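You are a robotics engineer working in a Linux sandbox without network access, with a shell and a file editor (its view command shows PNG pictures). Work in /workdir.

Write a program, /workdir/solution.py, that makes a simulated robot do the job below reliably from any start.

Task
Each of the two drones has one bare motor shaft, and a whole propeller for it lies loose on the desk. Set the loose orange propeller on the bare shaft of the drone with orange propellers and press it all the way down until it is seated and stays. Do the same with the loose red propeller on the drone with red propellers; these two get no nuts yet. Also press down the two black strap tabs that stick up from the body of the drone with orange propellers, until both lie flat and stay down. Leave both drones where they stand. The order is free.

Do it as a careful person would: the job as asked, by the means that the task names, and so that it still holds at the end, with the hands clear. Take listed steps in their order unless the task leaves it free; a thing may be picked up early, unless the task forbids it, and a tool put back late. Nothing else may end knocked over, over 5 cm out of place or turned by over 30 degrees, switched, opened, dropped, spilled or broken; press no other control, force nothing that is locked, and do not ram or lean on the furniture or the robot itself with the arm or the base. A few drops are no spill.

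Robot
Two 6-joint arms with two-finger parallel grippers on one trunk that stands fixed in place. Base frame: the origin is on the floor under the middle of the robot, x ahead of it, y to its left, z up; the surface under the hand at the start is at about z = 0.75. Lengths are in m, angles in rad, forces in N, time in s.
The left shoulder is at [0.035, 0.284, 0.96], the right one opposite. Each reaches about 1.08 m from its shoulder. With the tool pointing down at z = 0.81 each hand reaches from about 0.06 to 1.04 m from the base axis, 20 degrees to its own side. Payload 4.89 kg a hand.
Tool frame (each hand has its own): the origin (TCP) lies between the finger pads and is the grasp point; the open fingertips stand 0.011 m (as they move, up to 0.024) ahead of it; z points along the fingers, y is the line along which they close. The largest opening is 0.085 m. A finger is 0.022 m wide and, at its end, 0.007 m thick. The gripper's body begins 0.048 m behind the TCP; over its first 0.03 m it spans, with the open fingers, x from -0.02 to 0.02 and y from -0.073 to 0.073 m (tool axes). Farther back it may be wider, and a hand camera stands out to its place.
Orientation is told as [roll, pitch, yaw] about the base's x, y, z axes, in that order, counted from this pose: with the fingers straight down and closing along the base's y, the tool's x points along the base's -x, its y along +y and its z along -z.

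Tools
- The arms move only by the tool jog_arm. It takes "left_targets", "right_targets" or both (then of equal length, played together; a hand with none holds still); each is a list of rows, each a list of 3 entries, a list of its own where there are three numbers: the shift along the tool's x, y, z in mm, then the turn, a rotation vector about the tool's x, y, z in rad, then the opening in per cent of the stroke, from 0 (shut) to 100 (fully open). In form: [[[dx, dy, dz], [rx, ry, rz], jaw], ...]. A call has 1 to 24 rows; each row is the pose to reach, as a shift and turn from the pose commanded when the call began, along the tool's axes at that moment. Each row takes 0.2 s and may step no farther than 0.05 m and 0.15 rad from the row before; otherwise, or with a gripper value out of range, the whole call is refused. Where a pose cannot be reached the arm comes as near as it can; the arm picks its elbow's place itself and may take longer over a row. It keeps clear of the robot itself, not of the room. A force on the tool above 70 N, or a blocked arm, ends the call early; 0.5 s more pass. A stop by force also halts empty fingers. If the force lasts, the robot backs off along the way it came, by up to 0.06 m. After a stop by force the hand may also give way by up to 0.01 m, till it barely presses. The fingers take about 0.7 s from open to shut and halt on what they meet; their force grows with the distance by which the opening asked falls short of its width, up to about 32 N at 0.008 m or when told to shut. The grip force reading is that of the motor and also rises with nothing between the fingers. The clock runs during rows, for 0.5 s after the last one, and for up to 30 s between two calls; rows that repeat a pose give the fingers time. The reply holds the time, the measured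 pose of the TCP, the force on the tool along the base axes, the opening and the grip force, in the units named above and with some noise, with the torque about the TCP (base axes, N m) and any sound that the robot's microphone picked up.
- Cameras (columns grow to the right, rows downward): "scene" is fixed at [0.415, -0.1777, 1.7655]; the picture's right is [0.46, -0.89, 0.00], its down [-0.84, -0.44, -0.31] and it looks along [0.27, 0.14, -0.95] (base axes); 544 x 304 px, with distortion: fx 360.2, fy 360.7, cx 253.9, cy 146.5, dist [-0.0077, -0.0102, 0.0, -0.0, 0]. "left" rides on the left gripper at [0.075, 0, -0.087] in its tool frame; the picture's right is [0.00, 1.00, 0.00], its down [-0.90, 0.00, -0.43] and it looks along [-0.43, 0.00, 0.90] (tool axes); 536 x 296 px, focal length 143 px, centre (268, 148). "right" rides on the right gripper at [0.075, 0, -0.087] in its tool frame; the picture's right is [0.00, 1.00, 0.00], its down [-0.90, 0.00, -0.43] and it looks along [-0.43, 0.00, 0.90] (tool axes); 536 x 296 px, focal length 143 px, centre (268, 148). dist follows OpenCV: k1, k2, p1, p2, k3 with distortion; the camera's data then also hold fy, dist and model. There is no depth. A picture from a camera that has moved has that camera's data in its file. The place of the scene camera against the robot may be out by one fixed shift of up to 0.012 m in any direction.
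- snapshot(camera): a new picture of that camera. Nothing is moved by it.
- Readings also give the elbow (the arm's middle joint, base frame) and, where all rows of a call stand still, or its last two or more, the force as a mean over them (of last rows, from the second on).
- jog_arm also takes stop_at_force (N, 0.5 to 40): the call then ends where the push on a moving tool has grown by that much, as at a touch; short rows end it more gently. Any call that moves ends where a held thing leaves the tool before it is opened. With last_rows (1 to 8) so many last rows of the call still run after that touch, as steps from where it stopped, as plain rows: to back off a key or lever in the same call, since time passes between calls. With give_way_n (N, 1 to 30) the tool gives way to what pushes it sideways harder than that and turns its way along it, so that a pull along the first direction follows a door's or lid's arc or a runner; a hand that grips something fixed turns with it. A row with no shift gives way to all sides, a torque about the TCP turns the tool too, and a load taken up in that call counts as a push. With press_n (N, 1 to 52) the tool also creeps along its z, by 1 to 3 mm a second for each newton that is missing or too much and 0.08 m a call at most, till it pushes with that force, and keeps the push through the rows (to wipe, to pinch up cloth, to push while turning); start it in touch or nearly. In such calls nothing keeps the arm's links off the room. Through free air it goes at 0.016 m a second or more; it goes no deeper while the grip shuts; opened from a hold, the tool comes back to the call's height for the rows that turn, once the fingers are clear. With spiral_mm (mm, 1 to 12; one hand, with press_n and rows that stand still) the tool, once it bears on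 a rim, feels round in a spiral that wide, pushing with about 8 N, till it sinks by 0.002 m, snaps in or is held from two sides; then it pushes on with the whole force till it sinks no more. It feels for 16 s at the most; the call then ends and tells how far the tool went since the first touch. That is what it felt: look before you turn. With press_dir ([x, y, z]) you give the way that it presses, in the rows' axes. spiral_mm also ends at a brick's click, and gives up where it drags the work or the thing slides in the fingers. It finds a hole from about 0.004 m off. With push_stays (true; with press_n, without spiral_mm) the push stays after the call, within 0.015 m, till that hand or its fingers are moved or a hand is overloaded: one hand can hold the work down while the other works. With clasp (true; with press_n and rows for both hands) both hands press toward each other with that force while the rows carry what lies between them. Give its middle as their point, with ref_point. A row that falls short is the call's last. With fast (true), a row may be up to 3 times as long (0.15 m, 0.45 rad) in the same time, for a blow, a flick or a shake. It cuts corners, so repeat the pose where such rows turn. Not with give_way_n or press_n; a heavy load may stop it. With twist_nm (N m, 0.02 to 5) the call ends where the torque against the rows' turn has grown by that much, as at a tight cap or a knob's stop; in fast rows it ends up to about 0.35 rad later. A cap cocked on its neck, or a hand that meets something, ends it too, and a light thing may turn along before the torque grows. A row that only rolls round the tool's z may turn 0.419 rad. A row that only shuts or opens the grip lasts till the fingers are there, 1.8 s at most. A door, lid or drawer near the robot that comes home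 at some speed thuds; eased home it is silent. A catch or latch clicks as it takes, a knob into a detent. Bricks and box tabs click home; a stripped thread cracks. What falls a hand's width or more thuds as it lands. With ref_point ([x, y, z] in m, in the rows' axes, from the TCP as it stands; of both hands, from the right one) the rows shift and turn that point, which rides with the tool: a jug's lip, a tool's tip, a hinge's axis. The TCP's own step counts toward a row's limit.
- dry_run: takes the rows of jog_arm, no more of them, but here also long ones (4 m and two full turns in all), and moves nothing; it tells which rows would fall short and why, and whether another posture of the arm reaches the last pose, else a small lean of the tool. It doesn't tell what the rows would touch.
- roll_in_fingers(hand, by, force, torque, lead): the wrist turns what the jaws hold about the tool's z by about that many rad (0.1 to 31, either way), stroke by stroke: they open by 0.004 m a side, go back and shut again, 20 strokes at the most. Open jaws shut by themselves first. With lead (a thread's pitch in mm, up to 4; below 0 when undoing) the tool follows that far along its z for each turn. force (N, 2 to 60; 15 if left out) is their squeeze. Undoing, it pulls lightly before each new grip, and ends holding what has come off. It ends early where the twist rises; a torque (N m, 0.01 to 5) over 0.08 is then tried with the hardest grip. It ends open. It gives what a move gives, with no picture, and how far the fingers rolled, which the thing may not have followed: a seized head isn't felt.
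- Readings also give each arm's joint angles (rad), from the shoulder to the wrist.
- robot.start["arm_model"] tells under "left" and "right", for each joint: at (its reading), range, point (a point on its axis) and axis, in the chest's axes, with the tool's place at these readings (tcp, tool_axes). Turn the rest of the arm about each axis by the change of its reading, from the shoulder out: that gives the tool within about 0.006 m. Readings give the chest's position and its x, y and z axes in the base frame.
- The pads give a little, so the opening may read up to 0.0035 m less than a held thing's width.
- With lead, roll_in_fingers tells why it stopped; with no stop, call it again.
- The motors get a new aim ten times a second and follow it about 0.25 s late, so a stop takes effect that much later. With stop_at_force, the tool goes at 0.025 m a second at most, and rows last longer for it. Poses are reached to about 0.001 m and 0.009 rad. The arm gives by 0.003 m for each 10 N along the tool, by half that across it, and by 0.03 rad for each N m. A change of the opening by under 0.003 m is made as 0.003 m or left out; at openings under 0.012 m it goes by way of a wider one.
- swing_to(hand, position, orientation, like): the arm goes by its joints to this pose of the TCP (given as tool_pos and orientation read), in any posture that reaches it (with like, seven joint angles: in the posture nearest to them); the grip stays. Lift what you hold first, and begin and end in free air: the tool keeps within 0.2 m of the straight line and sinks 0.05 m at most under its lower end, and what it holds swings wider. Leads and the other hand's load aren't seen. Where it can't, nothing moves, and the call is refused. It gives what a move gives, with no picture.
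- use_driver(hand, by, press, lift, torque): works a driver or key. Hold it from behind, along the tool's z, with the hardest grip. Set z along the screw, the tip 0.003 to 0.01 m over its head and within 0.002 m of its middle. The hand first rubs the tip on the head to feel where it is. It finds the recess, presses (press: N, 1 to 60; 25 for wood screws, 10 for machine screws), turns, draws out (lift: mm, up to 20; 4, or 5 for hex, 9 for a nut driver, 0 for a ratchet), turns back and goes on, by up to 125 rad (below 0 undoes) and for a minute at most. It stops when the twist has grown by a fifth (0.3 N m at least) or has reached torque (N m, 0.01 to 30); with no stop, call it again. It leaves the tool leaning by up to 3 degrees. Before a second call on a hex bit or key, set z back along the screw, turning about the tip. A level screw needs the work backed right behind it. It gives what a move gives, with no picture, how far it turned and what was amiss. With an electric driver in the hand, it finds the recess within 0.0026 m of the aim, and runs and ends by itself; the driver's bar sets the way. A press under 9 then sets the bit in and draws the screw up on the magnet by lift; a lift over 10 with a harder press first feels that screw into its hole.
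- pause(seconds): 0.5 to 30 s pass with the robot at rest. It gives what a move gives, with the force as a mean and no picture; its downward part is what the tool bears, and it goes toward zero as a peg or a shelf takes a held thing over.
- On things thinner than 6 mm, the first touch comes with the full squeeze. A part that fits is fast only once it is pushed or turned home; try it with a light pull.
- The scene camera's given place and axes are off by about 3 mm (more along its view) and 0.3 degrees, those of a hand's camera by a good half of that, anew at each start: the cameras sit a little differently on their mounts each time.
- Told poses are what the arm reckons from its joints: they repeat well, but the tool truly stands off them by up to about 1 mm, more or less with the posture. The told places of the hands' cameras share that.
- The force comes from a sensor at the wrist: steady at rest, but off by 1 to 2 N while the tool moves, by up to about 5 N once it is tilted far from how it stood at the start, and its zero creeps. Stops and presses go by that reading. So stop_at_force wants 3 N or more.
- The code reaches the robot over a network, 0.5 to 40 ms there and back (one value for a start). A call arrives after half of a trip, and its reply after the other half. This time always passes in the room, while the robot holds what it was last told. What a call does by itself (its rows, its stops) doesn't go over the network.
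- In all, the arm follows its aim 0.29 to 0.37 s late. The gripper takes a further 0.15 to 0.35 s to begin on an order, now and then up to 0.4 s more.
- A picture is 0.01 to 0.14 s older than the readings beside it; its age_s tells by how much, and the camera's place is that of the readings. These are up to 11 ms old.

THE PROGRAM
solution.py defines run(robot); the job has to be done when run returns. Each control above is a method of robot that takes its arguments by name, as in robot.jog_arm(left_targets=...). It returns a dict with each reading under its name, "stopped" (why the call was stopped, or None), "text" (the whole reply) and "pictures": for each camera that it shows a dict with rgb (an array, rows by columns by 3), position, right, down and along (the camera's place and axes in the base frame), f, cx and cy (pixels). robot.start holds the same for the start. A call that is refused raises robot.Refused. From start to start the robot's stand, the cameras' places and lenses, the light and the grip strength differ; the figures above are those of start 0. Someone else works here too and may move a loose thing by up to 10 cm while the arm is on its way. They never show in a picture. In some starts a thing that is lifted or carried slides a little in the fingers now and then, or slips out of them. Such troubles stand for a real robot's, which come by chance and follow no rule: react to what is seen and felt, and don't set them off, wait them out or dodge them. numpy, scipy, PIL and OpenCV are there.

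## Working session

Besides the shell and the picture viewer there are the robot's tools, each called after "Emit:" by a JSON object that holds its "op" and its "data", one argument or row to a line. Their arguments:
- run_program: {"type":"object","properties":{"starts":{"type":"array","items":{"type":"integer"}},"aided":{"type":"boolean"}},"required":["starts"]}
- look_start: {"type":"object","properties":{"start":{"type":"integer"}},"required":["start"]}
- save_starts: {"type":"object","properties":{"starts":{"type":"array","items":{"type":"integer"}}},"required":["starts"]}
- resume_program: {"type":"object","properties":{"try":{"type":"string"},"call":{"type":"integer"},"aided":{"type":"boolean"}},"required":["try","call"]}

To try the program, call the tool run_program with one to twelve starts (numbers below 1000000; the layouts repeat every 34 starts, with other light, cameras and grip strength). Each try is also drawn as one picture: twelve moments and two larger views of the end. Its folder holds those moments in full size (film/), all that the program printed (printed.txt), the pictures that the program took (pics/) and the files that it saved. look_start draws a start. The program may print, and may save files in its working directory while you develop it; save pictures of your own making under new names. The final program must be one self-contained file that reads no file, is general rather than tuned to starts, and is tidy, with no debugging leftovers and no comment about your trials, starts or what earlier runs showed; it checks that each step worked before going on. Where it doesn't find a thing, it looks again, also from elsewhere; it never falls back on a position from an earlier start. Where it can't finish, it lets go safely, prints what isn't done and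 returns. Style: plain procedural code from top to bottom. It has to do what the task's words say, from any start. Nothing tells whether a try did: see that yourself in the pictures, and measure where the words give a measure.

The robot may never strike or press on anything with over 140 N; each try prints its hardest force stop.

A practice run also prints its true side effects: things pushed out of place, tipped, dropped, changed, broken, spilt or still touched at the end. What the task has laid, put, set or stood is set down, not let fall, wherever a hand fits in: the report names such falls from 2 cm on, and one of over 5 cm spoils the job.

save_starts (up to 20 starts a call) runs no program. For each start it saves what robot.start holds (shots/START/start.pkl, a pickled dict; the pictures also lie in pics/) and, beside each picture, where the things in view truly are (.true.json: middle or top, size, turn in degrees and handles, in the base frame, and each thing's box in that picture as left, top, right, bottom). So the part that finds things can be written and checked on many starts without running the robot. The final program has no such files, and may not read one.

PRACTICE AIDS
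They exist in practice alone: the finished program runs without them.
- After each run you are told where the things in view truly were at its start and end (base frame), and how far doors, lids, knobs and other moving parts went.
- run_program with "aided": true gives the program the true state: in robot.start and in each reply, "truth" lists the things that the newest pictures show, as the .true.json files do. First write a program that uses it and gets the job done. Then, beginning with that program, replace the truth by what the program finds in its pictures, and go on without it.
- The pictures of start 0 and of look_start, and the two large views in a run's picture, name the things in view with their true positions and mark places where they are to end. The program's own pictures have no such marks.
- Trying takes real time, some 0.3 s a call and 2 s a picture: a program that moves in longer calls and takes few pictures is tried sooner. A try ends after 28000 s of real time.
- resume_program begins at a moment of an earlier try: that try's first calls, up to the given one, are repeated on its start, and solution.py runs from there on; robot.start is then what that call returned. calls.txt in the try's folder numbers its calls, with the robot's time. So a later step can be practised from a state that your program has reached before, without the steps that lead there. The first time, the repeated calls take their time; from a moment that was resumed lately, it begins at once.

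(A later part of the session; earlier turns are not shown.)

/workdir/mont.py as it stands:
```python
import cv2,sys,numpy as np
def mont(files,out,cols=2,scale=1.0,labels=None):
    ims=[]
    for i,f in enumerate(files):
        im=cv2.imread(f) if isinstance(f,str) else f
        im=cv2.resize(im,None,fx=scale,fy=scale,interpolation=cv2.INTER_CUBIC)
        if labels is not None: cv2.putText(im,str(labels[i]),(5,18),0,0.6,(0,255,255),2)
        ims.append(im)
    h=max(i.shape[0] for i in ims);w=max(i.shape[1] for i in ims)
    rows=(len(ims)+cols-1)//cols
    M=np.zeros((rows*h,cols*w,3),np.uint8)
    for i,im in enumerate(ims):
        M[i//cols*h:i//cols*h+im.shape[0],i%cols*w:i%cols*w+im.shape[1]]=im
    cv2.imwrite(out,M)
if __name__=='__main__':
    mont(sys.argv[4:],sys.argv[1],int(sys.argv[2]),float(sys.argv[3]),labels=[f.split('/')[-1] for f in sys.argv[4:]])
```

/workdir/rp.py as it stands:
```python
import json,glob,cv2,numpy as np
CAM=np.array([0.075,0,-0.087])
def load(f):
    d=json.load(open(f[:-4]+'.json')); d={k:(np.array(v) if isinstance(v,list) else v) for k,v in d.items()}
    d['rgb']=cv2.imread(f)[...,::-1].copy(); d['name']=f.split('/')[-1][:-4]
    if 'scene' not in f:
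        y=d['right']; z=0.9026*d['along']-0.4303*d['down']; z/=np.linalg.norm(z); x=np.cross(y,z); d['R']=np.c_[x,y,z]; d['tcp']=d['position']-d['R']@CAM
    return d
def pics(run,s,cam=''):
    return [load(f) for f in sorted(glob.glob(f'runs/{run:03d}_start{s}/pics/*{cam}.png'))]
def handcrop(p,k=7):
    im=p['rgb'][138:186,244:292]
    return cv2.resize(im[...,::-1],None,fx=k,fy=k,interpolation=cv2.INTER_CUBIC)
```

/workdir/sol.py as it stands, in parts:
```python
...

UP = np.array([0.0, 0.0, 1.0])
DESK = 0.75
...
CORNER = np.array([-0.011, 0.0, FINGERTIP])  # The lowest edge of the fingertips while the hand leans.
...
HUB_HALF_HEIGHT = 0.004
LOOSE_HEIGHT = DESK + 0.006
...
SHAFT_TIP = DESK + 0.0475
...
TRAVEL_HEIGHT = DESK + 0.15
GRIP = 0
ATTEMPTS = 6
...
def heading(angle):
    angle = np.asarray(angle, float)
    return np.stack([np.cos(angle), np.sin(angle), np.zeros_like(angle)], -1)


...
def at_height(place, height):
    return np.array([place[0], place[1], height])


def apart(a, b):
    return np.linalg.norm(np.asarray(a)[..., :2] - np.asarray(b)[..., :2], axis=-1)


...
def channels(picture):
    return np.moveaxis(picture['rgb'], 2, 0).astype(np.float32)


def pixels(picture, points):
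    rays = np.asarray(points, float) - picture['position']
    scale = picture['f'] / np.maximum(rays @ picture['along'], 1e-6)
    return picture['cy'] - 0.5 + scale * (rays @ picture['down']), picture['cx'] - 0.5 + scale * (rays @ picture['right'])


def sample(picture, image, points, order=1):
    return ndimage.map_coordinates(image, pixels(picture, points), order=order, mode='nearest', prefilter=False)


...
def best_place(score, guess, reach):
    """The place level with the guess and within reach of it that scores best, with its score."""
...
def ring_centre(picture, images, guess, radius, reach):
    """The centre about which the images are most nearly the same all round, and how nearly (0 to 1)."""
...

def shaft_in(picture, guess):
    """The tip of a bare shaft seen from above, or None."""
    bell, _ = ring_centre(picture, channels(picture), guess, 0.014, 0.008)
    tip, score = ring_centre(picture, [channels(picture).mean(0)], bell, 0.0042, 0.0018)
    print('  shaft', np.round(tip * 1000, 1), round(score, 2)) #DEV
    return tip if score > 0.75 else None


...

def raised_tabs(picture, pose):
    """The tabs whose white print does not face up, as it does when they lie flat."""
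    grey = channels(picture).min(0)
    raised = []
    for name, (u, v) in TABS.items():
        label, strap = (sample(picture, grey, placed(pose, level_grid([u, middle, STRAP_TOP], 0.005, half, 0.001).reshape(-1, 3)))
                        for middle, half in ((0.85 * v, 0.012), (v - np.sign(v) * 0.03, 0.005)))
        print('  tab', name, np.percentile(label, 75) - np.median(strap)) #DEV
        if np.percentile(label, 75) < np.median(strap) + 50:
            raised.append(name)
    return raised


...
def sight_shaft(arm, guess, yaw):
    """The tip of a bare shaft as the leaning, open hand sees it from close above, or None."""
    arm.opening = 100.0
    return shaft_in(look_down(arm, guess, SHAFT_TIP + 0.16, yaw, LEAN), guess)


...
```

View /workdir/runs/032_start0/film.png

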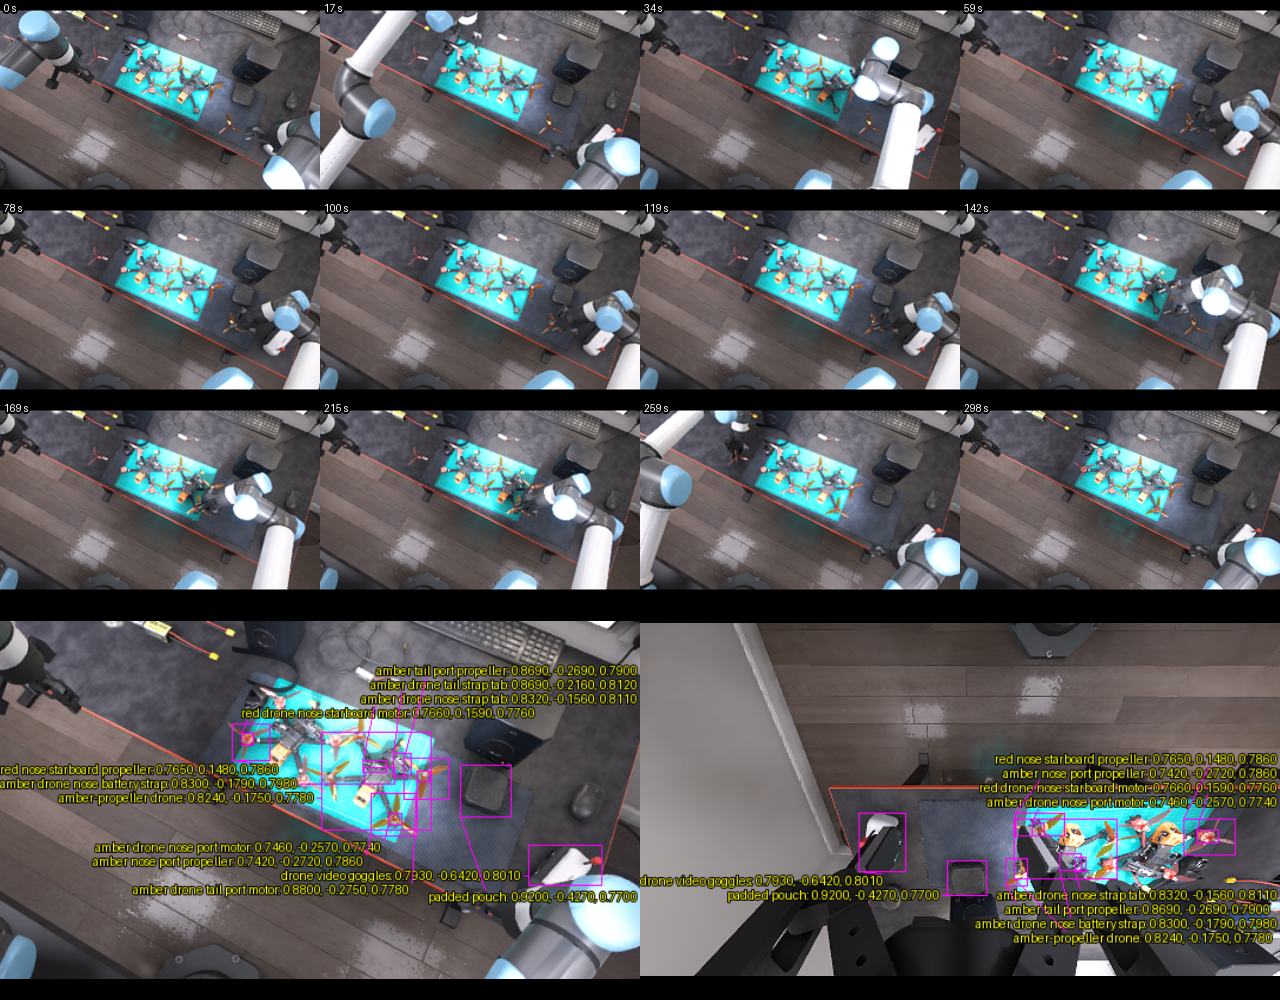

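```bash
cd /workdir && python -c "
from rp import *
from mont import mont
P=[p for p in pics(32,0,'right') if abs(p['R'][2,2])<0.9]
ims=[];lab=[]
for p in P[:15]:
    ims.append(cv2.resize(p['rgb'][140:220,228:308,::-1],None,fx=4.5,fy=4.5,interpolation=cv2.INTER_CUBIC)); lab.append(p['name']); print(p['name'],np.round(p['position'],4))
mont(ims,'view/a.png',5,1,lab)
"
```

```text
042_right [ 0.7447 -0.2593  0.9587]
048_right [ 0.7444 -0.4299  0.9211]
050_right [ 0.7443 -0.4315  0.8941]
055_right [ 0.7533 -0.442   0.908 ]
060_right [ 0.7384 -0.2573  0.9487]
074_right [ 0.7449 -0.2596  0.9591]
079_right [ 0.7493 -0.4385  0.9217]
081_right [ 0.7501 -0.442   0.8944]
086_right [ 0.7592 -0.4533  0.9083]
091_right [ 0.742  -0.251   0.9477]
105_right [ 0.7446 -0.2595  0.9582]
114_right [ 0.7455 -0.2599  0.9583]
119_right [ 0.757  -0.4638  0.9218]
121_right [ 0.759  -0.4625  0.8945]
126_right [ 0.7602 -0.4481  0.9078]
```

View /workdir/view/a.png

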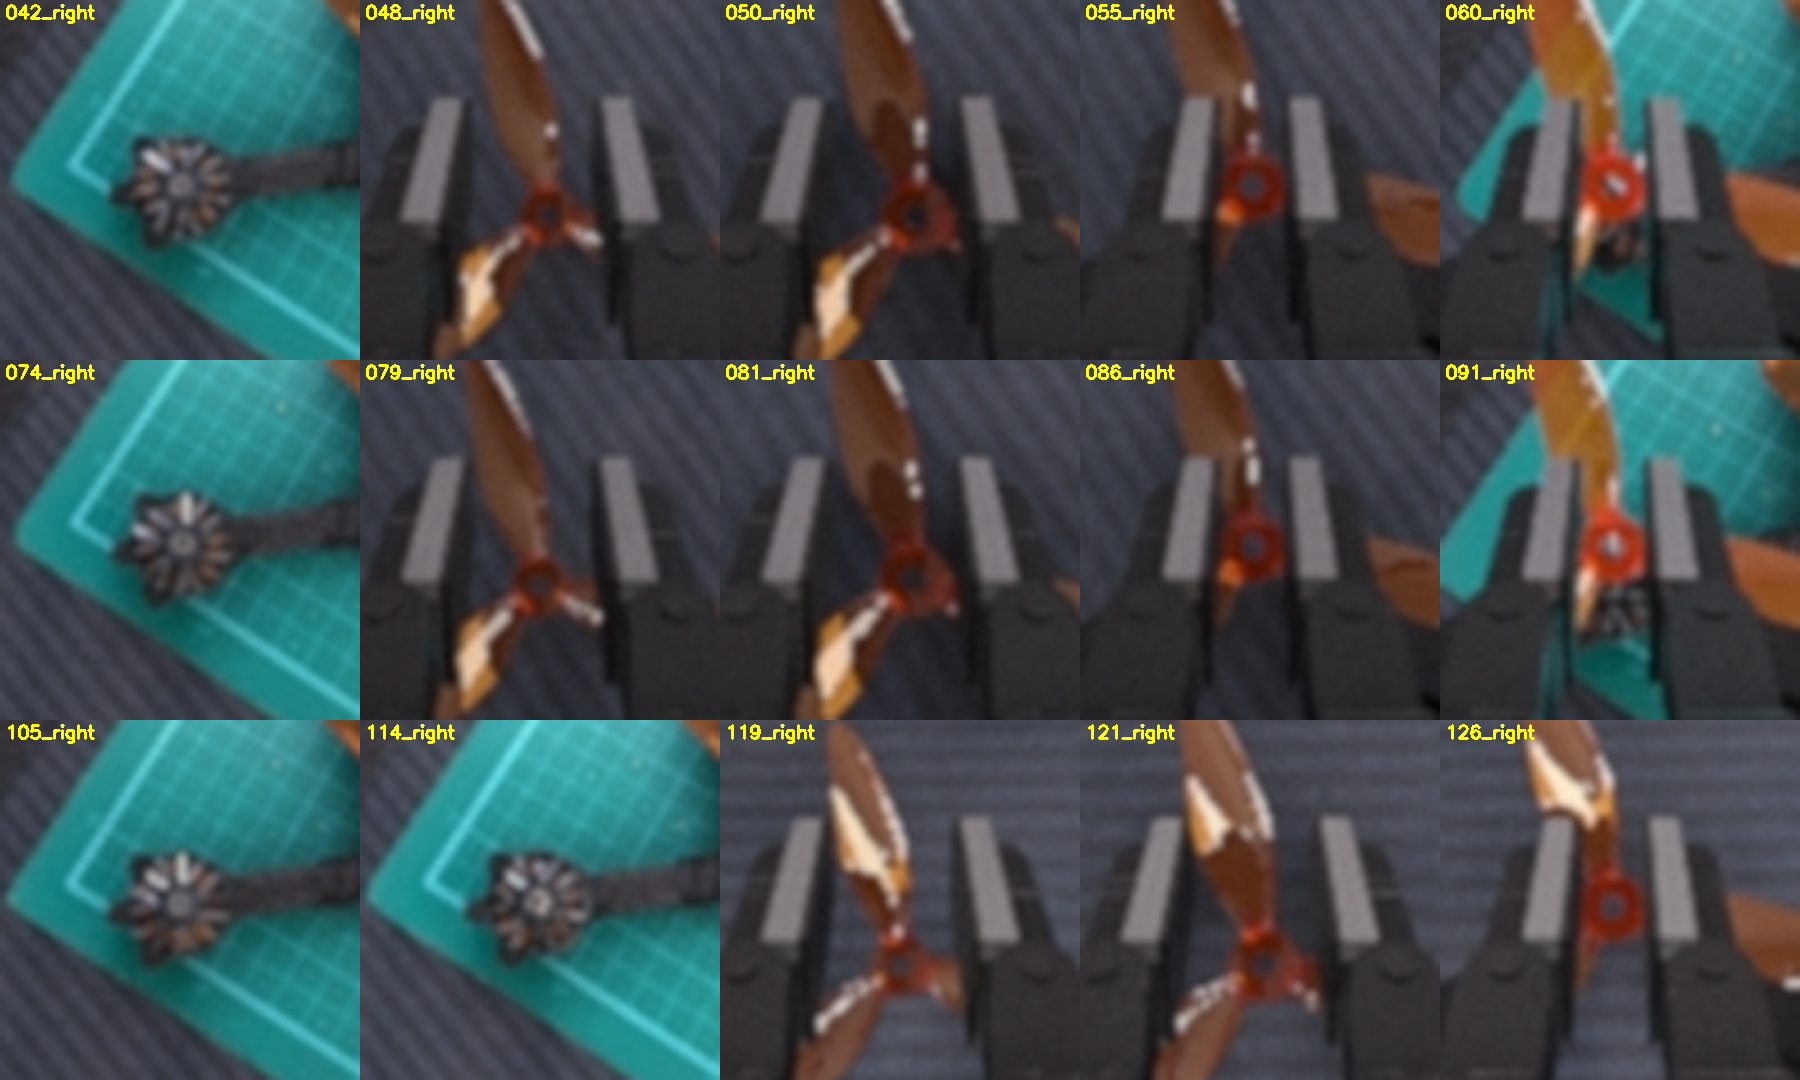

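```bash
cd /workdir && cat > t9.py <<'E'
from rp import *
from sol import *
from mont import mont
import sys
np.set_printoptions(precision=2,suppress=True)
CIRCLE=heading(np.arange(16)*np.pi/8)
def dip(picture,image,guess,reach,inner,outer):
    def score(c):
        rim,mid=(sample(picture,image,c[:,None]+r*CIRCLE,3) for r in (outer,inner))
        return rim.mean(1)-0.5*rim.std(1)-mid.mean(1)
    return best_place(score,guess,reach)
def hole2(p,g,reach):
    red,green,_=channels(p); im=np.log((red+15)/(green+15))
    h,c=dip(p,im,g,reach,0.0012,0.0042)
    h2,s=ring_centre(p,[im],h,0.0048,0.001); h3,s3=ring_centre(p,[red-green],h,0.0048,0.001)
    return h,c,h2,s,h3,s3
def shaft2(p,g):
    L=np.log(channels(p)+15)*40
    bell,s0=ring_centre(p,L,g,0.018,0.007)
    tip,s=ring_centre(p,[L.mean(0)],bell,0.0042,0.0022)
    b,c=dip(p,np.log(channels(p)[0]+15),bell,0.0022,0.0005,0.0018)
    return bell,s0,tip,s,b,c
def pix(p,x): return np.array(pixels(p,x))
def opening(p):
    return p['rgb'][200:240,240:296].max(2).mean()
if __name__=='__main__':
  for run,s in ((32,0),(32,1)):
    o=np.array([[0,0,0],[-.05,.1,0],[0,.05,0],[-.05,.05,0]][s%4]) 
    for cam,sh in (('right',[0.745,-0.255,SHAFT_TIP]),('left',[0.7653,0.1592,SHAFT_TIP])):
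        sh=sh+o
        for p in pics(run,s,cam):
            if abs(p['R'][2,2])>0.9: continue
            R=p['R']; corner=p['tcp']+R@CORNER; out=-R[:,0]*[1,1,0]; out/=np.linalg.norm(out)
            if apart(p['position'],sh)<0.012 and p['position'][2]>SHAFT_TIP+0.157:
                bell,s0,tip,sc,b,c=shaft2(p,at_height(p['position'],SHAFT_TIP)); print(s,p['name'],'SHAFT',(bell-sh)[:2]*1000,round(s0,2),(tip-sh)[:2]*1000,round(sc,2),(b-sh)[:2]*1000,round(c,2))
            elif apart(p['position'],sh)>0.03:
                z=LOOSE_HEIGHT if abs(corner[2]-DESK-0.015)>0.007 else corner[2]+0.002
                h,c,h2,sc,h3,s3=hole2(p,at_height(corner+out*(0.013 if z==LOOSE_HEIGHT else 0.003),z),0.008)
                print(s,p['name'],'hole',h*1000,round(c,2),(h2-h)[:2]*1000,round(sc,2),(h3-h)[:2]*1000,round(s3,2))
            else:
                h,c,h2,sc,h3,s3=hole2(p,corner+out*0.003+0.002*UP,0.004)
                print(s,p['name'],'  held',pix(p,h),round(c,2),pix(p,h2),round(sc,2),pix(p,h3),round(s3,2))
E
python t9.py
```

```text
0 042_right SHAFT [-0.92 -3.08] 0.51 [-0.9  -2.88] 0.75 [-4.03  0.19] 0.16
0 048_right hole [ 749.52 -432.87  756.  ] 0.27 [0.02 0.  ] 0.0 [0.33 0.42] 0.84
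0 050_right hole [ 749.91 -432.85  756.  ] 0.32 [-0.09  0.  ] 0.01 [0.09 0.36] 0.88
0 055_right hole [ 752.33 -442.74  769.6 ] 0.6 [ 0.02 -0.02] 0.02 [-0.11  0.22] 0.93
0 060_right   held [180.79 266.23] 0.65 [180.77 266.25] 0.02 [180.9 266.1] 0.98
0 074_right SHAFT [-1.06 -3.38] 0.48 [-0.94 -3.  ] 0.75 [-4.32 -0.56] 0.06
0 079_right hole [ 755.69 -444.46  756.  ] 0.3 [ 0.   -0.04] 0.0 [0.11 0.4 ] 0.82
0 081_right hole [ 755.75 -444.24  756.  ] 0.36 [-0.11  0.  ] 0.01 [0.11 0.31] 0.88
0 086_right hole [ 757.39 -453.7   769.92] 0.54 [ 0.02 -0.02] 0.01 [-0.18  0.11] 0.93
0 091_right   held [180.76 265.85] 0.67 [180.82 265.89] 0.02 [180.96 265.76] 0.98
0 105_right SHAFT [-0.96 -3.03] 0.49 [-0.58 -2.7 ] 0.7 [-3.93 -0.32] 0.09
0 114_right SHAFT [-0.26 -2.99] 0.51 [-0.01 -2.39] 0.83 [-0.92 -2.94] -0.05
0 119_right hole [ 759.45 -451.09  756.  ] 0.27 [ 0.04 -0.02] 0.0 [ 0.31 -0.04] 0.84
0 121_right hole [ 759.85 -450.85  756.  ] 0.34 [ 0.11 -0.13] 0.01 [ 0.11 -0.02] 0.88
0 126_right hole [ 762.01 -448.48  769.4 ] 0.62 [0.02 0.02] 0.01 [0.   0.07] 0.98
0 131_right   held [181.15 265.72] 0.58 [181.15 265.72] 0.01 [181.2  265.71] 0.98
0 144_right SHAFT [-0.84 -2.67] 0.48 [-0.47 -2.36] 0.72 [-4.11  0.31] 0.16
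0 148_right hole [ 805.19 -347.24  756.  ] 0.21 [0.02 0.07] 0.0 [0.18 0.22] 0.9
0 151_right hole [ 805.61 -347.34  756.  ] 0.22 [-0.09  0.16] 0.0 [-0.22  0.36] 0.94
0 155_right hole [ 804.05 -351.39  770.11] 0.38 [-0.02 -0.02] 0.01 [ 0.   -0.24] 0.97
0 159_right   held [181.34 265.86] 0.47 [181.37 265.86] 0.01 [181.47 265.76] 0.98
0 162_right   held [181.39 265.82] 0.53 [181.44 265.84] 0.01 [181.51 265.74] 0.98
0 164_right   held [181.73 265.93] 0.51 [181.77 265.91] 0.01 [181.66 265.72] 0.98
0 167_right   held [181.55 265.98] 0.53 [181.55 265.98] 0.01 [181.57 265.81] 0.97
0 169_right   held [181.58 265.85] 0.54 [181.6  265.84] 0.01 [181.6  265.75] 0.98
0 171_right   held [181.61 265.78] 0.53 [181.64 265.79] 0.01 [181.6  265.73] 0.98
0 173_right   held [181.73 266.08] 0.59 [181.75 266.07] 0.01 [181.7  266.04] 0.98
0 191_left SHAFT [-0.61  0.04] 0.65 [-1.03  0.18] 0.81 [-1.08  0.11] 0.39
0 195_left hole [769.03 330.05 756.  ] 0.53 [ 0.07 -0.04] 0.01 [ 0.02 -0.09] 0.93
0 198_left hole [769.17 330.02 756.  ] 0.6 [-0.09 -0.02] 0.02 [-0.16  0.02] 0.94
0 202_left hole [770.57 329.95 765.1 ] 0.83 [-0.02  0.07] 0.03 [-0.07  0.09] 0.99
0 206_left   held [179.13 268.2 ] 1.01 [179.18 268.14] 0.04 [179.21 268.1 ] 0.97
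0 208_left   held [179.1  268.16] 1.01 [179.15 268.16] 0.04 [179.26 268.03] 0.98
0 210_left   held [179.45 268.04] 1.02 [179.52 268.02] 0.04 [179.39 267.91] 0.98
0 214_left   held [179.24 268.03] 0.98 [179.35 268.11] 0.04 [179.39 268.08] 0.98
0 216_left   held [179.37 268.06] 0.99 [179.42 268.09] 0.04 [179.4 268.1] 0.99
0 218_left   held [179.36 268.13] 1.02 [179.43 268.11] 0.04 [179.43 268.11] 0.98
0 221_left   held [178.87 267.88] 0.94 [178.9  267.91] 0.04 [179.12 268.03] 0.98
0 223_left   held [179.23 267.9 ] 1.03 [179.15 267.92] 0.04 [179.21 268.05] 0.98
0 225_left   held [179.43 268.2 ] 0.99 [179.5  268.12] 0.04 [179.36 268.01] 0.98
0 227_left   held [179.34 268.02] 1.14 [179.36 268.01] 0.05 [179.39 268.18] 0.98
1 038_right SHAFT [-2.08 -1.36] 0.37 [-1.66 -1.29] 0.9 [-1.68 -1.31] 0.17
1 043_right hole [ 699.   -330.91  756.  ] 0.39 [-0.04  0.  ] 0.01 [0.09 0.22] 0.9
1 045_right hole [ 699.5  -330.56  756.  ] 0.4 [-0.07 -0.09] 0.01 [0.02 0.02] 0.87
1 050_right hole [ 700.62 -333.53  769.91] 0.74 [-0.07  0.07] 0.02 [-0.22  0.24] 0.96
1 055_right   held [179.94 267.26] 0.78 [179.99 267.25] 0.02 [180.   267.19] 0.99
1 057_right   held [180.06 267.2 ] 0.64 [180.   267.21] 0.02 [179.99 267.11] 0.99
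1 059_right   held [179.97 267.18] 0.76 [179.98 267.15] 0.02 [179.96 267.08] 0.99
1 062_right   held [180.08 267.44] 0.85 [180.08 267.41] 0.03 [180.05 267.4 ] 0.99
1 077_left SHAFT [-0.04 -0.33] 0.78 [ 0.04 -0.33] 0.78 [ 0.   -0.33] 0.24
1 082_left hole [719.25 429.47 756.  ] 0.42 [-0.02 -0.02] 0.01 [0.02 0.02] 0.91
1 084_left hole [719.11 429.48 756.  ] 0.47 [ 0.04 -0.07] 0.01 [0.   0.09] 0.89
1 089_left hole [721.73 428.98 766.5 ] 0.71 [0.07 0.  ] 0.02 [0.04 0.09] 0.99
1 094_left   held [179.91 266.57] 0.84 [179.97 266.53] 0.03 [179.86 266.75] 0.98
1 096_left   held [179.87 266.68] 0.9 [179.93 266.67] 0.03 [179.79 266.73] 0.97
1 098_left   held [179.56 266.54] 0.78 [179.56 266.54] 0.02 [179.77 266.71] 0.97
1 100_left   held [179.83 266.76] 0.91 [179.87 266.73] 0.03 [179.95 266.68] 0.99
```

```bash
cd /workdir && python - <<'P'
s=open('sol.py').read()
def cut(a,b,new=''):
    global s
    i=s.index(a); j=s.index(b,i) if b else len(s); s=s[:i]+new+s[j:]
cut('def shaft_in','def raised_tabs','''def dark_spot(picture, image, guess, reach, inner, outer):
    """The place where a small circle is darkest against an evenly bright wider one, and by how much."""
    circle = heading(np.arange(16) * np.pi / 8)

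    def score(centres):
        middle, rim = (sample(picture, image, centres[:, None] + radius * circle, 3) for radius in (inner, outer))
        return rim.mean(1) - 0.5 * rim.std(1) - middle.mean(1)

    return best_place(score, guess, reach)


def shaft_in(picture, guess):
    """The tip of a bare shaft seen from above, or None."""
    subdued = 40 * np.log(channels(picture) + 15)
    motor, roundness = ring_centre(picture, subdued, guess, 0.018, 0.007)
    tip, score = ring_centre(picture, [subdued.mean(0)], motor, 0.0042, 0.0012)
    log('  shaft', np.round(tip * 1000, 1), np.round((tip - motor)[:2] * 1000, 1), round(roundness, 2), round(score, 2)) #DEV
    return tip if roundness > 0.2 and score > 0.5 else None


def hole_in(picture, guess, reach):
    """The hole of a propeller's hub seen from above, or None."""
    red, green, _ = channels(picture)
    spot, contrast = dark_spot(picture, np.log((red + 15) / (green + 15)), guess, reach, 0.0012, 0.0042)
    hole, score = ring_centre(picture, [red - green], spot, 0.0048, 0.0006)
    if score < 0.9 or contrast < 0.4: log('  hole', np.round(hole * 1000, 1), np.round((hole - guess)[:2] * 1000, 1), round(contrast, 2), round(score, 2)) #DEV
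    return hole if contrast > 0.1 and score > 0.65 else None


def bore_behind(picture, hole):
    """The dark middle of a shaft's tip as it shows through a hub's hole, or None."""
    bore, contrast = dark_spot(picture, np.log(channels(picture)[0] + 15), at_height(hole, SHAFT_TIP), 0.0015, 0.0005, 0.0018)
    log('    bore', np.round((bore - hole)[:2] * 1000, 2), round(contrast, 2), 'z %.1f' % (1000 * (hole[2] - HUB_HALF_HEIGHT - SHAFT_TIP))) #DEV
    return bore if contrast > 0.08 else None


''')
import re
s=re.sub(r"print\(('  [^\n]*#DEV)",r"log(\1",s)
s=s.replace("UP = np.array([0.0, 0.0, 1.0])","def log(*a, **k): f = open('log.txt', 'a'); print(*a, file=f, **k); f.close() #DEV\nUP = np.array([0.0, 0.0, 1.0])")
s=s.replace("GRIP = 0","GRIP = 13")
s=s.replace("SHAFT_TIP + 0.16, yaw","SHAFT_TIP + 0.15, yaw")
open('sol.py','w').write(s)
P
grep -n "print" sol.py; cp sol.py solution.py
```

```text
9:def log(*a, **k): f = open('log.txt', 'a'); print(*a, file=f, **k); f.close() #DEV
254:    """The tabs whose white print does not face up, as it does when they lie flat."""
616:        print(colour, fit_propeller(arms, colour, drones), arms['left'].state['clock'], arms['right'].state['clock'])
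```

Emit:
{"op": "run_program", "data": {
  "starts": [9,10,11,12,13,14],
  "aided": true
}}

```text
start 9: the program ran to its end; ended at 244 s after 154 calls; force stops 0; side effects: none; picture: runs/033_start9/film.png
truly, at the start (base frame, m): amber drone nose port motor middle [0.695, -0.155, 0.776], turned to -0.0 degrees (shut 0.0, open 360.0); red drone nose starboard motor middle [0.715, 0.259, 0.776], turned to 0.0 degrees (shut 0.0, open 360.0); amber drone nose strap tab middle [0.789, -0.025, 0.808], turned to 70.0 degrees (shut 0.0, open 70.0); amber drone tail strap tab middle [0.814, -0.151, 0.817], turned to 70.0 degrees (shut 0.0, open 70.0); red drone nose strap tab middle [0.777, 0.197, 0.796], turned to -0.0 degrees (shut 0.0, open 70.0); red drone nose battery strap middle [0.772, 0.172, 0.79], slid to -0.0 (shut -0.003, open 0.003); red-propeller drone middle [0.767, 0.159, 0.777], turned -99.0 degrees; red drone tail battery strap middle [0.812, 0.14, 0.792], slid to -0.0 (shut -0.003, open 0.003); red nose port propeller middle [0.69, 0.069, 0.786], turned -89.0 degrees; red drone tail strap tab middle [0.807, 0.115, 0.797], turned to -0.0 degrees (shut 0.0, open 70.0); red tail starboard propeller middle [0.845, 0.249, 0.786], turned -90.0 degrees; red drone nose port motor middle [0.686, 0.081, 0.775], turned to 0.3 degrees (shut 0.0, open 360.0); red drone power socket middle [0.865, 0.149, 0.807], turned to 8.0 degrees (shut -15.0, open 45.0); red drone tail starboard motor middle [0.847, 0.237, 0.776], turned to -0.3 degrees (shut 0.0, open 360.0); tied strap bundle middle [0.831, 0.297, 0.77], turned -88.0 degrees; red drone power wires middle [0.854, 0.143, 0.788], turned to -0.0 degrees (shut -10.0, open 10.0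)
truly, at the end (base frame, m): amber drone nose port motor middle [0.696, -0.156, 0.774], turned to -2.8 degrees (shut 0.0, open 360.0); red drone nose starboard motor middle [0.715, 0.259, 0.776], turned to 0.3 degrees (shut 0.0, open 360.0); amber drone nose strap tab middle [0.783, -0.056, 0.811], turned to -0.0 degrees (shut 0.0, open 70.0); amber drone tail strap tab middle [0.819, -0.116, 0.812], turned to -0.0 degrees (shut 0.0, open 70.0); drone video goggles middle [0.743, -0.542, 0.801], turned -20.0 degrees; red nose starboard propeller middle [0.745, 0.275, 0.767], turned -56.0 degrees; tied strap bundle middle [0.831, 0.297, 0.77], turned -88.0 degrees; red drone nose strap tab middle [0.776, 0.197, 0.796], turned to 0.0 degrees (shut 0.0, open 70.0); amber nose port propeller middle [0.692, -0.171, 0.786], turned -102.0 degrees; padded pouch middle [0.87, -0.327, 0.77]; red drone nose battery strap middle [0.772, 0.172, 0.79], slid to -0.0 (shut -0.003, open 0.003); red tail starboard propeller middle [0.845, 0.249, 0.786], turned -91.0 degrees; yellow battery plug middle [0.899, 0.474, 0.754], turned -180.0 degrees; yellow battery black lead middle [0.893, 0.548, 0.758]; red drone tail starboard motor middle [0.847, 0.236, 0.776], turned to -0.3 degrees (shut 0.0, open 360.0); yellow battery red lead middle [0.901, 0.549, 0.762]
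truly, parts that move: amber drone nose port motor turns from 0 (shut) to 360 (open) degrees: -0 at the start, -2.8 to -0 on the way, -2.8 at the end; red drone nose starboard motor turns from 0 (shut) to 360 (open) degrees: 0 at the start, 0 to 0.3 on the way, 0.3 at the end; amber drone nose strap tab turns from 0 (shut) to 70 (open) degrees: 70 at the start, -0 to 70 on the way, -0 at the end; amber drone tail strap tab turns from 0 (shut) to 70 (open) degrees: 70 at the start, -0 to 70 on the way, -0 at the end; red drone nose strap tab turns from 0 (shut) to 70 (open) degrees: -0 at the start, -0 to -0 on the way, 0 at the end; red drone nose battery strap slides from -3 (shut) to 3 (open) mm: -0 at the start, -0 to -0 on the way, -0 at the end; red drone tail battery strap slides from -3 (shut) to 3 (open) mm: -0 at the start, -0 to -0 on the way, 0 at the end; red drone tail strap tab turns from 0 (shut) to 70 (open) degrees: -0 at the start, -0 to -0 on the way, -0 at the end
orange True 19.9 84.2
red False 239.8 227.9

start 10: the program ran to its end; ended at 147 s after 102 calls; force stops 0; side effects: none; picture: runs/033_start10/film.png
truly, at the start (base frame, m): amber drone nose port motor middle [0.745, -0.205, 0.776], turned to -0.0 degrees (shut 0.0, open 360.0); red drone nose starboard motor middle [0.765, 0.209, 0.776], turned to 0.0 degrees (shut 0.0, open 360.0); amber drone nose strap tab middle [0.839, -0.075, 0.808], turned to 70.0 degrees (shut 0.0, open 70.0); amber drone tail strap tab middle [0.864, -0.201, 0.817], turned to 70.0 degrees (shut 0.0, open 70.0); amber nose port propeller middle [0.75, -0.396, 0.757], turned -90.0 degrees; drone video goggles middle [0.793, -0.592, 0.801], turned -20.0 degrees; amber tail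 port propeller middle [0.868, -0.221, 0.788], turned -90.0 degrees; padded pouch middle [0.92, -0.377, 0.77]; amber drone tail port motor middle [0.877, -0.228, 0.776], turned to -0.0 degrees (shut 0.0, open 360.0); red nose port propeller middle [0.74, 0.019, 0.786], turned -89.0 degrees; red drone nose strap tab middle [0.827, 0.147, 0.796], turned to -0.0 degrees (shut 0.0, open 70.0); amber drone nose battery strap middle [0.831, -0.13, 0.797], slid to -0.0 (shut -0.003, open 0.003); red drone nose port motor middle [0.736, 0.031, 0.775], turned to 0.3 degrees (shut 0.0, open 360.0); red drone nose battery strap middle [0.822, 0.122, 0.79], slid to -0.0 (shut -0.003, open 0.003); amber drone tail battery strap middle [0.873, -0.146, 0.797], slid to -0.0 (shut -0.003, open 0.003); amber-propeller drone middle [0.825, -0.126, 0.777], turned -99.0 degrees
truly, at the end (base frame, m): amber drone nose port motor middle [0.746, -0.207, 0.774], turned to -3.7 degrees (shut 0.0, open 360.0); red drone nose starboard motor middle [0.766, 0.21, 0.776], turned to 2.0 degrees (shut 0.0, open 360.0); amber drone nose strap tab middle [0.832, -0.106, 0.811], turned to -0.0 degrees (shut 0.0, open 70.0); amber drone tail strap tab middle [0.869, -0.166, 0.812], turned to -0.0 degrees (shut 0.0, open 70.0); drone video goggles middle [0.793, -0.592, 0.801], turned -20.0 degrees; amber nose port propeller middle [0.742, -0.222, 0.786], turned -103.0 degrees; red nose starboard propeller middle [0.765, 0.198, 0.786], turned -59.0 degrees; padded pouch middle [0.92, -0.377, 0.77]; amber tail port propeller middle [0.869, -0.219, 0.79], turned -88.0 degrees; amber drone tail port motor middle [0.88, -0.225, 0.778], turned to -0.0 degrees (shut 0.0, open 360.0)
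truly, parts that move: amber drone nose port motor turns from 0 (shut) to 360 (open) degrees: -0 at the start, -4.5 to -0 on the way, -3.7 at the end; red drone nose starboard motor turns from 0 (shut) to 360 (open) degrees: 0 at the start, 0 to 2 on the way, 2 at the end; amber drone nose strap tab turns from 0 (shut) to 70 (open) degrees: 70 at the start, -0 to 70 on the way, -0 at the end; amber drone tail strap tab turns from 0 (shut) to 70 (open) degrees: 70 at the start, -0 to 70 on the way, -0 at the end; amber drone tail port motor turns from 0 (shut) to 360 (open) degrees: -0 at the start, -0 to -0 on the way, -0 at the end; red drone nose strap tab turns from 0 (shut) to 70 (open) degrees: -0 at the start, -0 to -0 on the way, -0 at the end; amber drone nose battery strap slides from -3 (shut) to 3 (open) mm: -0 at the start, -0 to 0.5 on the way, 0.5 at the end; red drone nose port motor turns from 0 (shut) to 360 (open) degrees: 0.3 at the start, 0.3 to 0.3 on the way, 0.3 at the end
orange True 21.8 87.1
red True 143.2 91.1

start 11: the program ran to its end; ended at 133 s after 87 calls; force stops 0; side effects: none; picture: runs/033_start11/film.png
truly, at the start (base frame, m): amber drone nose port motor middle [0.695, -0.205, 0.776], turned to -0.0 degrees (shut 0.0, open 360.0); red drone nose starboard motor middle [0.715, 0.209, 0.776], turned to 0.0 degrees (shut 0.0, open 360.0); amber drone nose strap tab middle [0.789, -0.075, 0.808], turned to 70.0 degrees (shut 0.0, open 70.0); amber drone tail strap tab middle [0.814, -0.201, 0.817], turned to 70.0 degrees (shut 0.0, open 70.0); red nose port propeller middle [0.69, 0.019, 0.786], turned -89.0 degrees; red drone nose port motor middle [0.686, 0.031, 0.775], turned to 0.3 degrees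 (shut 0.0, open 360.0); amber nose port propeller middle [0.7, -0.396, 0.757], turned -90.0 degrees; red drone nose strap tab middle [0.777, 0.147, 0.796], turned to -0.0 degrees (shut 0.0, open 70.0); red drone nose battery strap middle [0.772, 0.122, 0.79], slid to -0.0 (shut -0.003, open 0.003); red-propeller drone middle [0.767, 0.109, 0.777], turned -99.0 degrees; amber nose starboard propeller middle [0.727, -0.012, 0.788], turned -90.0 degrees; red drone tail strap tab middle [0.807, 0.065, 0.797], turned to -0.0 degrees (shut 0.0, open 70.0); red drone tail battery strap middle [0.811, 0.09, 0.792], slid to -0.0 (shut -0.003, open 0.003); amber drone nose starboard motor middle [0.723, -0.024, 0.776], turned to -0.1 degrees (shut 0.0, open 360.0); red nose starboard propeller middle [0.713, 0.371, 0.754], turned -90.0 degrees; red tail starboard propeller middle [0.844, 0.199, 0.786], turned -90.0 degrees
truly, at the end (base frame, m): amber drone nose port motor middle [0.695, -0.206, 0.774], turned to -5.5 degrees (shut 0.0, open 360.0); red drone nose starboard motor middle [0.716, 0.21, 0.776], turned to -0.4 degrees (shut 0.0, open 360.0); amber drone nose strap tab middle [0.781, -0.106, 0.811], turned to -0.0 degrees (shut 0.0, open 70.0); amber drone tail strap tab middle [0.818, -0.167, 0.812], turned to -0.0 degrees (shut 0.0, open 70.0); drone video goggles middle [0.743, -0.592, 0.801], turned -20.0 degrees; amber nose port propeller middle [0.689, -0.221, 0.786], turned -107.0 degrees; red nose starboard propeller middle [0.716, 0.199, 0.786], turned -55.0 degrees; padded pouch middle [0.87, -0.377, 0.77]; amber tail port propeller middle [0.818, -0.22, 0.79], turned -89.0 degrees; tied strap bundle middle [0.831, 0.247, 0.77], turned -88.0 degrees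; amber drone tail port motor middle [0.828, -0.226, 0.778], turned to -0.0 degrees (shut 0.0, open 360.0); yellow battery plug middle [0.899, 0.424, 0.754], turned -180.0 degrees; red drone nose strap tab middle [0.776, 0.148, 0.796], turned to -0.0 degrees (shut 0.0, open 70.0); amber drone nose battery strap middle [0.779, -0.129, 0.798], slid to 0.0001 (shut -0.003, open 0.003); red tail starboard propeller middle [0.845, 0.199, 0.786], turned -90.0 degrees; red drone nose battery strap middle [0.772, 0.123, 0.79], slid to -0.0 (shut -0.003, open 0.003)
truly, parts that move: amber drone nose port motor turns from 0 (shut) to 360 (open) degrees: -0 at the start, -5.5 to -0 on the way, -5.5 at the end; red drone nose starboard motor turns from 0 (shut) to 360 (open) degrees: 0 at the start, -0.4 to 0.6 on the way, -0.4 at the end; amber drone nose strap tab turns from 0 (shut) to 70 (open) degrees: 70 at the start, -0 to 70 on the way, -0 at the end; amber drone tail strap tab turns from 0 (shut) to 70 (open) degrees: 70 at the start, -0 to 70 on the way, -0 at the end; red drone nose port motor turns from 0 (shut) to 360 (open) degrees: 0.3 at the start, 0.3 to 0.3 on the way, 0.3 at the end; red drone nose strap tab turns from 0 (shut) to 70 (open) degrees: -0 at the start, -0 to -0 on the way, -0 at the end; red drone nose battery strap slides from -3 (shut) to 3 (open) mm: -0 at the start, -0 to -0 on the way, -0 at the end; red drone tail strap tab turns from 0 (shut) to 70 (open) degrees: -0 at the start, -0 to -0 on the way, -0 at the end
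orange True 17.6 81.6
red True 129.4 85.5

start 12: the program ran to its end; ended at 143 s after 102 calls; force stops 0; side effects: none; picture: runs/033_start12/film.png
truly, at the start (base frame, m): amber drone nose port motor middle [0.745, -0.255, 0.776], turned to -0.0 degrees (shut 0.0, open 360.0); red drone nose starboard motor middle [0.765, 0.159, 0.776], turned to 0.0 degrees (shut 0.0, open 360.0); amber drone nose strap tab middle [0.839, -0.125, 0.808], turned to 70.0 degrees (shut 0.0, open 70.0); amber drone tail strap tab middle [0.864, -0.251, 0.817], turned to 70.0 degrees (shut 0.0, open 70.0); amber nose port propeller middle [0.75, -0.446, 0.757], turned -90.0 degrees; red nose port propeller middle [0.74, -0.031, 0.786], turned -89.0 degrees; red drone nose port motor middle [0.736, -0.019, 0.775], turned to 0.3 degrees (shut 0.0, open 360.0); red drone nose strap tab middle [0.827, 0.097, 0.796], turned to -0.0 degrees (shut 0.0, open 70.0); red drone nose battery strap middle [0.822, 0.072, 0.79], slid to -0.0 (shut -0.003, open 0.003); amber tail port propeller middle [0.868, -0.271, 0.788], turned -90.0 degrees; amber drone nose battery strap middle [0.831, -0.18, 0.797], slid to -0.0 (shut -0.003, open 0.003); red-propeller drone middle [0.817, 0.059, 0.777], turned -99.0 degrees; amber drone tail port motor middle [0.877, -0.278, 0.776], turned to -0.0 degrees (shut 0.0, open 360.0); drone video goggles middle [0.793, -0.642, 0.801], turned -20.0 degrees; amber-propeller drone middle [0.825, -0.176, 0.777], turned -99.0 degrees; amber nose starboard propeller middle [0.777, -0.062, 0.788], turned -90.0 degrees
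truly, at the end (base frame, m): amber drone nose port motor middle [0.746, -0.256, 0.774], turned to -2.2 degrees (shut 0.0, open 360.0); red drone nose starboard motor middle [0.766, 0.159, 0.776], turned to 1.4 degrees (shut 0.0, open 360.0); amber drone nose strap tab middle [0.832, -0.156, 0.811], turned to -0.0 degrees (shut 0.0, open 70.0); amber drone tail strap tab middle [0.869, -0.216, 0.812], turned to -0.0 degrees (shut 0.0, open 70.0); amber nose port propeller middle [0.742, -0.272, 0.786], turned -102.0 degrees; drone video goggles middle [0.793, -0.642, 0.801], turned -20.0 degrees; amber tail port propeller middle [0.869, -0.269, 0.79], turned -89.0 degrees; red nose starboard propeller middle [0.765, 0.148, 0.786], turned -60.0 degrees; amber drone tail port motor middle [0.879, -0.276, 0.778], turned to -0.0 degrees (shut 0.0, open 360.0); padded pouch middle [0.92, -0.427, 0.77]; amber drone nose battery strap middle [0.83, -0.179, 0.798], slid to 0.0003 (shut -0.003, open 0.003); amber-propeller drone middle [0.825, -0.175, 0.778], turned -97.0 degrees
truly, parts that move: amber drone nose port motor turns from 0 (shut) to 360 (open) degrees: -0 at the start, -2.4 to -0 on the way, -2.2 at the end; red drone nose starboard motor turns from 0 (shut) to 360 (open) degrees: 0 at the start, 0 to 1.5 on the way, 1.4 at the end; amber drone nose strap tab turns from 0 (shut) to 70 (open) degrees: 70 at the start, -0 to 70 on the way, -0 at the end; amber drone tail strap tab turns from 0 (shut) to 70 (open) degrees: 70 at the start, -0 to 70 on the way, -0 at the end; red drone nose port motor turns from 0 (shut) to 360 (open) degrees: 0.3 at the start, 0.3 to 0.3 on the way, 0.3 at the end; red drone nose strap tab turns from 0 (shut) to 70 (open) degrees: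 -0 at the start, -0 to -0 on the way, -0 at the end; red drone nose battery strap slides from -3 (shut) to 3 (open) mm: -0 at the start, -0 to -0 on the way, -0 at the end; amber drone nose battery strap slides from -3 (shut) to 3 (open) mm: -0 at the start, -0 to 0.3 on the way, 0.3 at the end
orange True 20.6 84.0
red True 138.9 87.8

start 13: the program ran to its end; ended at 142 s after 87 calls; force stops 0; side effects: none; picture: runs/033_start13/film.png
truly, at the start (base frame, m): amber drone nose port motor middle [0.695, -0.155, 0.776], turned to -0.0 degrees (shut 0.0, open 360.0); red drone nose starboard motor middle [0.715, 0.259, 0.776], turned to 0.0 degrees (shut 0.0, open 360.0); amber drone nose strap tab middle [0.789, -0.025, 0.808], turned to 70.0 degrees (shut 0.0, open 70.0); amber drone tail strap tab middle [0.814, -0.151, 0.817], turned to 70.0 degrees (shut 0.0, open 70.0); red nose port propeller middle [0.69, 0.069, 0.786], turned -89.0 degrees; red drone nose port motor middle [0.686, 0.081, 0.775], turned to 0.3 degrees (shut 0.0, open 360.0); red drone nose battery strap middle [0.772, 0.172, 0.79], slid to -0.0 (shut -0.003, open 0.003); red drone nose strap tab middle [0.777, 0.197, 0.796], turned to -0.0 degrees (shut 0.0, open 70.0); amber nose starboard propeller middle [0.727, 0.038, 0.788], turned -90.0 degrees; red-propeller drone middle [0.767, 0.159, 0.777], turned -99.0 degrees; amber drone nose starboard motor middle [0.723, 0.026, 0.776], turned to -0.1 degrees (shut 0.0, open 360.0); red drone tail strap tab middle [0.807, 0.115, 0.797], turned to -0.0 degrees (shut 0.0, open 70.0); red drone tail battery strap middle [0.812, 0.14, 0.792], slid to -0.0 (shut -0.003, open 0.003); amber nose port propeller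 middle [0.7, -0.346, 0.757], turned -90.0 degrees; green craft mat middle [0.786, 0.048, 0.754], turned -87.0 degrees; red tail port propeller middle [0.814, 0.071, 0.786], turned -90.0 degrees
truly, at the end (base frame, m): amber drone nose port motor middle [0.697, -0.157, 0.774], turned to -4.8 degrees (shut 0.0, open 360.0); red drone nose starboard motor middle [0.717, 0.26, 0.776], turned to -4.4 degrees (shut 0.0, open 360.0); amber drone nose strap tab middle [0.782, -0.055, 0.811], turned to -0.0 degrees (shut 0.0, open 70.0); amber drone tail strap tab middle [0.819, -0.115, 0.812], turned to -0.0 degrees (shut 0.0, open 70.0); drone video goggles middle [0.743, -0.542, 0.801], turned -20.0 degrees; red nose starboard propeller middle [0.717, 0.249, 0.786], turned -54.0 degrees; tied strap bundle middle [0.831, 0.297, 0.77], turned -88.0 degrees; red drone nose strap tab middle [0.777, 0.197, 0.796], turned to -0.0 degrees (shut 0.0, open 70.0); amber nose port propeller middle [0.694, -0.173, 0.786], turned -99.0 degrees; padded pouch middle [0.87, -0.327, 0.77]; red drone nose battery strap middle [0.772, 0.172, 0.79], slid to -0.0 (shut -0.003, open 0.003); propeller nut middle [0.849, 0.235, 0.793], turned -90.0 degrees; red tail starboard propeller middle [0.846, 0.248, 0.786], turned -90.0 degrees; yellow battery plug middle [0.899, 0.474, 0.754], turned -180.0 degrees; red drone tail starboard motor middle [0.849, 0.235, 0.776], turned to 1.4 degrees (shut 0.0, open 360.0); red-propeller drone middle [0.766, 0.159, 0.777], turned -101.0 degrees
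truly, parts that move: amber drone nose port motor turns from 0 (shut) to 360 (open) degrees: -0 at the start, -4.8 to -0 on the way, -4.8 at the end; red drone nose starboard motor turns from 0 (shut) to 360 (open) degrees: 0 at the start, -4.4 to 0 on the way, -4.4 at the end; amber drone nose strap tab turns from 0 (shut) to 70 (open) degrees: 70 at the start, -0 to 70 on the way, -0 at the end; amber drone tail strap tab turns from 0 (shut) to 70 (open) degrees: 70 at the start, -0 to 70 on the way, -0 at the end; red drone nose port motor turns from 0 (shut) to 360 (open) degrees: 0.3 at the start, 0.3 to 0.3 on the way, 0.3 at the end; red drone nose battery strap slides from -3 (shut) to 3 (open) mm: -0 at the start, -0 to -0 on the way, -0 at the end; red drone nose strap tab turns from 0 (shut) to 70 (open) degrees: -0 at the start, -0 to -0 on the way, -0 at the end; amber drone nose starboard motor turns from 0 (shut) to 360 (open) degrees: -0.1 at the start, -3.5 to -0.1 on the way, -3.5 at the end
orange True 18.1 87.1
red True 138.7 91.1

start 14: the program ran to its end; ended at 142 s after 105 calls; force stops 0; side effects: red drone prop1 tipped; picture: runs/033_start14/film.png
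truly, at the start (base frame, m): amber drone nose port motor middle [0.745, -0.205, 0.776], turned to -0.0 degrees (shut 0.0, open 360.0); red drone nose starboard motor middle [0.765, 0.209, 0.776], turned to 0.0 degrees (shut 0.0, open 360.0); amber drone nose strap tab middle [0.839, -0.075, 0.808], turned to 70.0 degrees (shut 0.0, open 70.0); amber drone tail strap tab middle [0.864, -0.201, 0.817], turned to 70.0 degrees (shut 0.0, open 70.0); red drone nose strap tab middle [0.827, 0.147, 0.796], turned to -0.0 degrees (shut 0.0, open 70.0); red nose starboard propeller middle [0.763, 0.371, 0.754], turned -90.0 degrees; red drone nose battery strap middle [0.822, 0.122, 0.79], slid to -0.0 (shut -0.003, open 0.003); tied strap bundle middle [0.881, 0.247, 0.77], turned -88.0 degrees; red tail starboard propeller middle [0.894, 0.199, 0.786], turned -90.0 degrees; red-propeller drone middle [0.817, 0.109, 0.777], turned -99.0 degrees; red drone tail starboard motor middle [0.897, 0.187, 0.776], turned to -0.3 degrees (shut 0.0, open 360.0); red drone tail battery strap middle [0.861, 0.09, 0.792], slid to -0.0 (shut -0.003, open 0.003); propeller nut middle [0.736, 0.031, 0.793], turned -89.0 degrees; red nose port propeller middle [0.74, 0.019, 0.786], turned -89.0 degrees; red drone tail strap tab middle [0.857, 0.065, 0.797], turned to -0.0 degrees (shut 0.0, open 70.0); red drone nose port motor middle [0.736, 0.031, 0.775], turned to 0.3 degrees (shut 0.0, open 360.0)
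truly, at the end (base frame, m): amber drone nose port motor middle [0.75, -0.208, 0.776], turned to -7.7 degrees (shut 0.0, open 360.0); red drone nose starboard motor middle [0.769, 0.211, 0.776], turned to -31.7 degrees (shut 0.0, open 360.0); amber drone nose strap tab middle [0.834, -0.105, 0.81], turned to -0.0 degrees (shut 0.0, open 70.0); amber drone tail strap tab middle [0.873, -0.164, 0.81], turned to -0.0 degrees (shut 0.0, open 70.0); drone video goggles middle [0.793, -0.592, 0.801], turned -20.0 degrees; amber nose port propeller middle [0.747, -0.223, 0.788], turned -100.0 degrees; red nose starboard propeller middle [0.771, 0.199, 0.795], turned -66.0 degrees; padded pouch middle [0.92, -0.377, 0.77]; amber tail port propeller middle [0.874, -0.217, 0.788], turned -87.0 degrees
truly, parts that move: amber drone nose port motor turns from 0 (shut) to 360 (open) degrees: -0 at the start, -7.7 to -0 on the way, -7.7 at the end; red drone nose starboard motor turns from 0 (shut) to 360 (open) degrees: 0 at the start, -31.7 to 0 on the way, -31.7 at the end; amber drone nose strap tab turns from 0 (shut) to 70 (open) degrees: 70 at the start, -0 to 70 on the way, -0 at the end; amber drone tail strap tab turns from 0 (shut) to 70 (open) degrees: 70 at the start, -0 to 70 on the way, -0 at the end; red drone nose strap tab turns from 0 (shut) to 70 (open) degrees: -0 at the start, -0 to -0 on the way, -0 at the end; red drone nose battery strap slides from -3 (shut) to 3 (open) mm: -0 at the start, -0 to -0 on the way, -0 at the end; red drone tail starboard motor turns from 0 (shut) to 360 (open) degrees: -0.3 at the start, -0.3 to 0.7 on the way, 0.7 at the end; red drone tail battery strap slides from -3 (shut) to 3 (open) mm: -0 at the start, -0 to -0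 on the way, -0 at the end
orange True 21.0 83.3
red False 138.2 87.0
```

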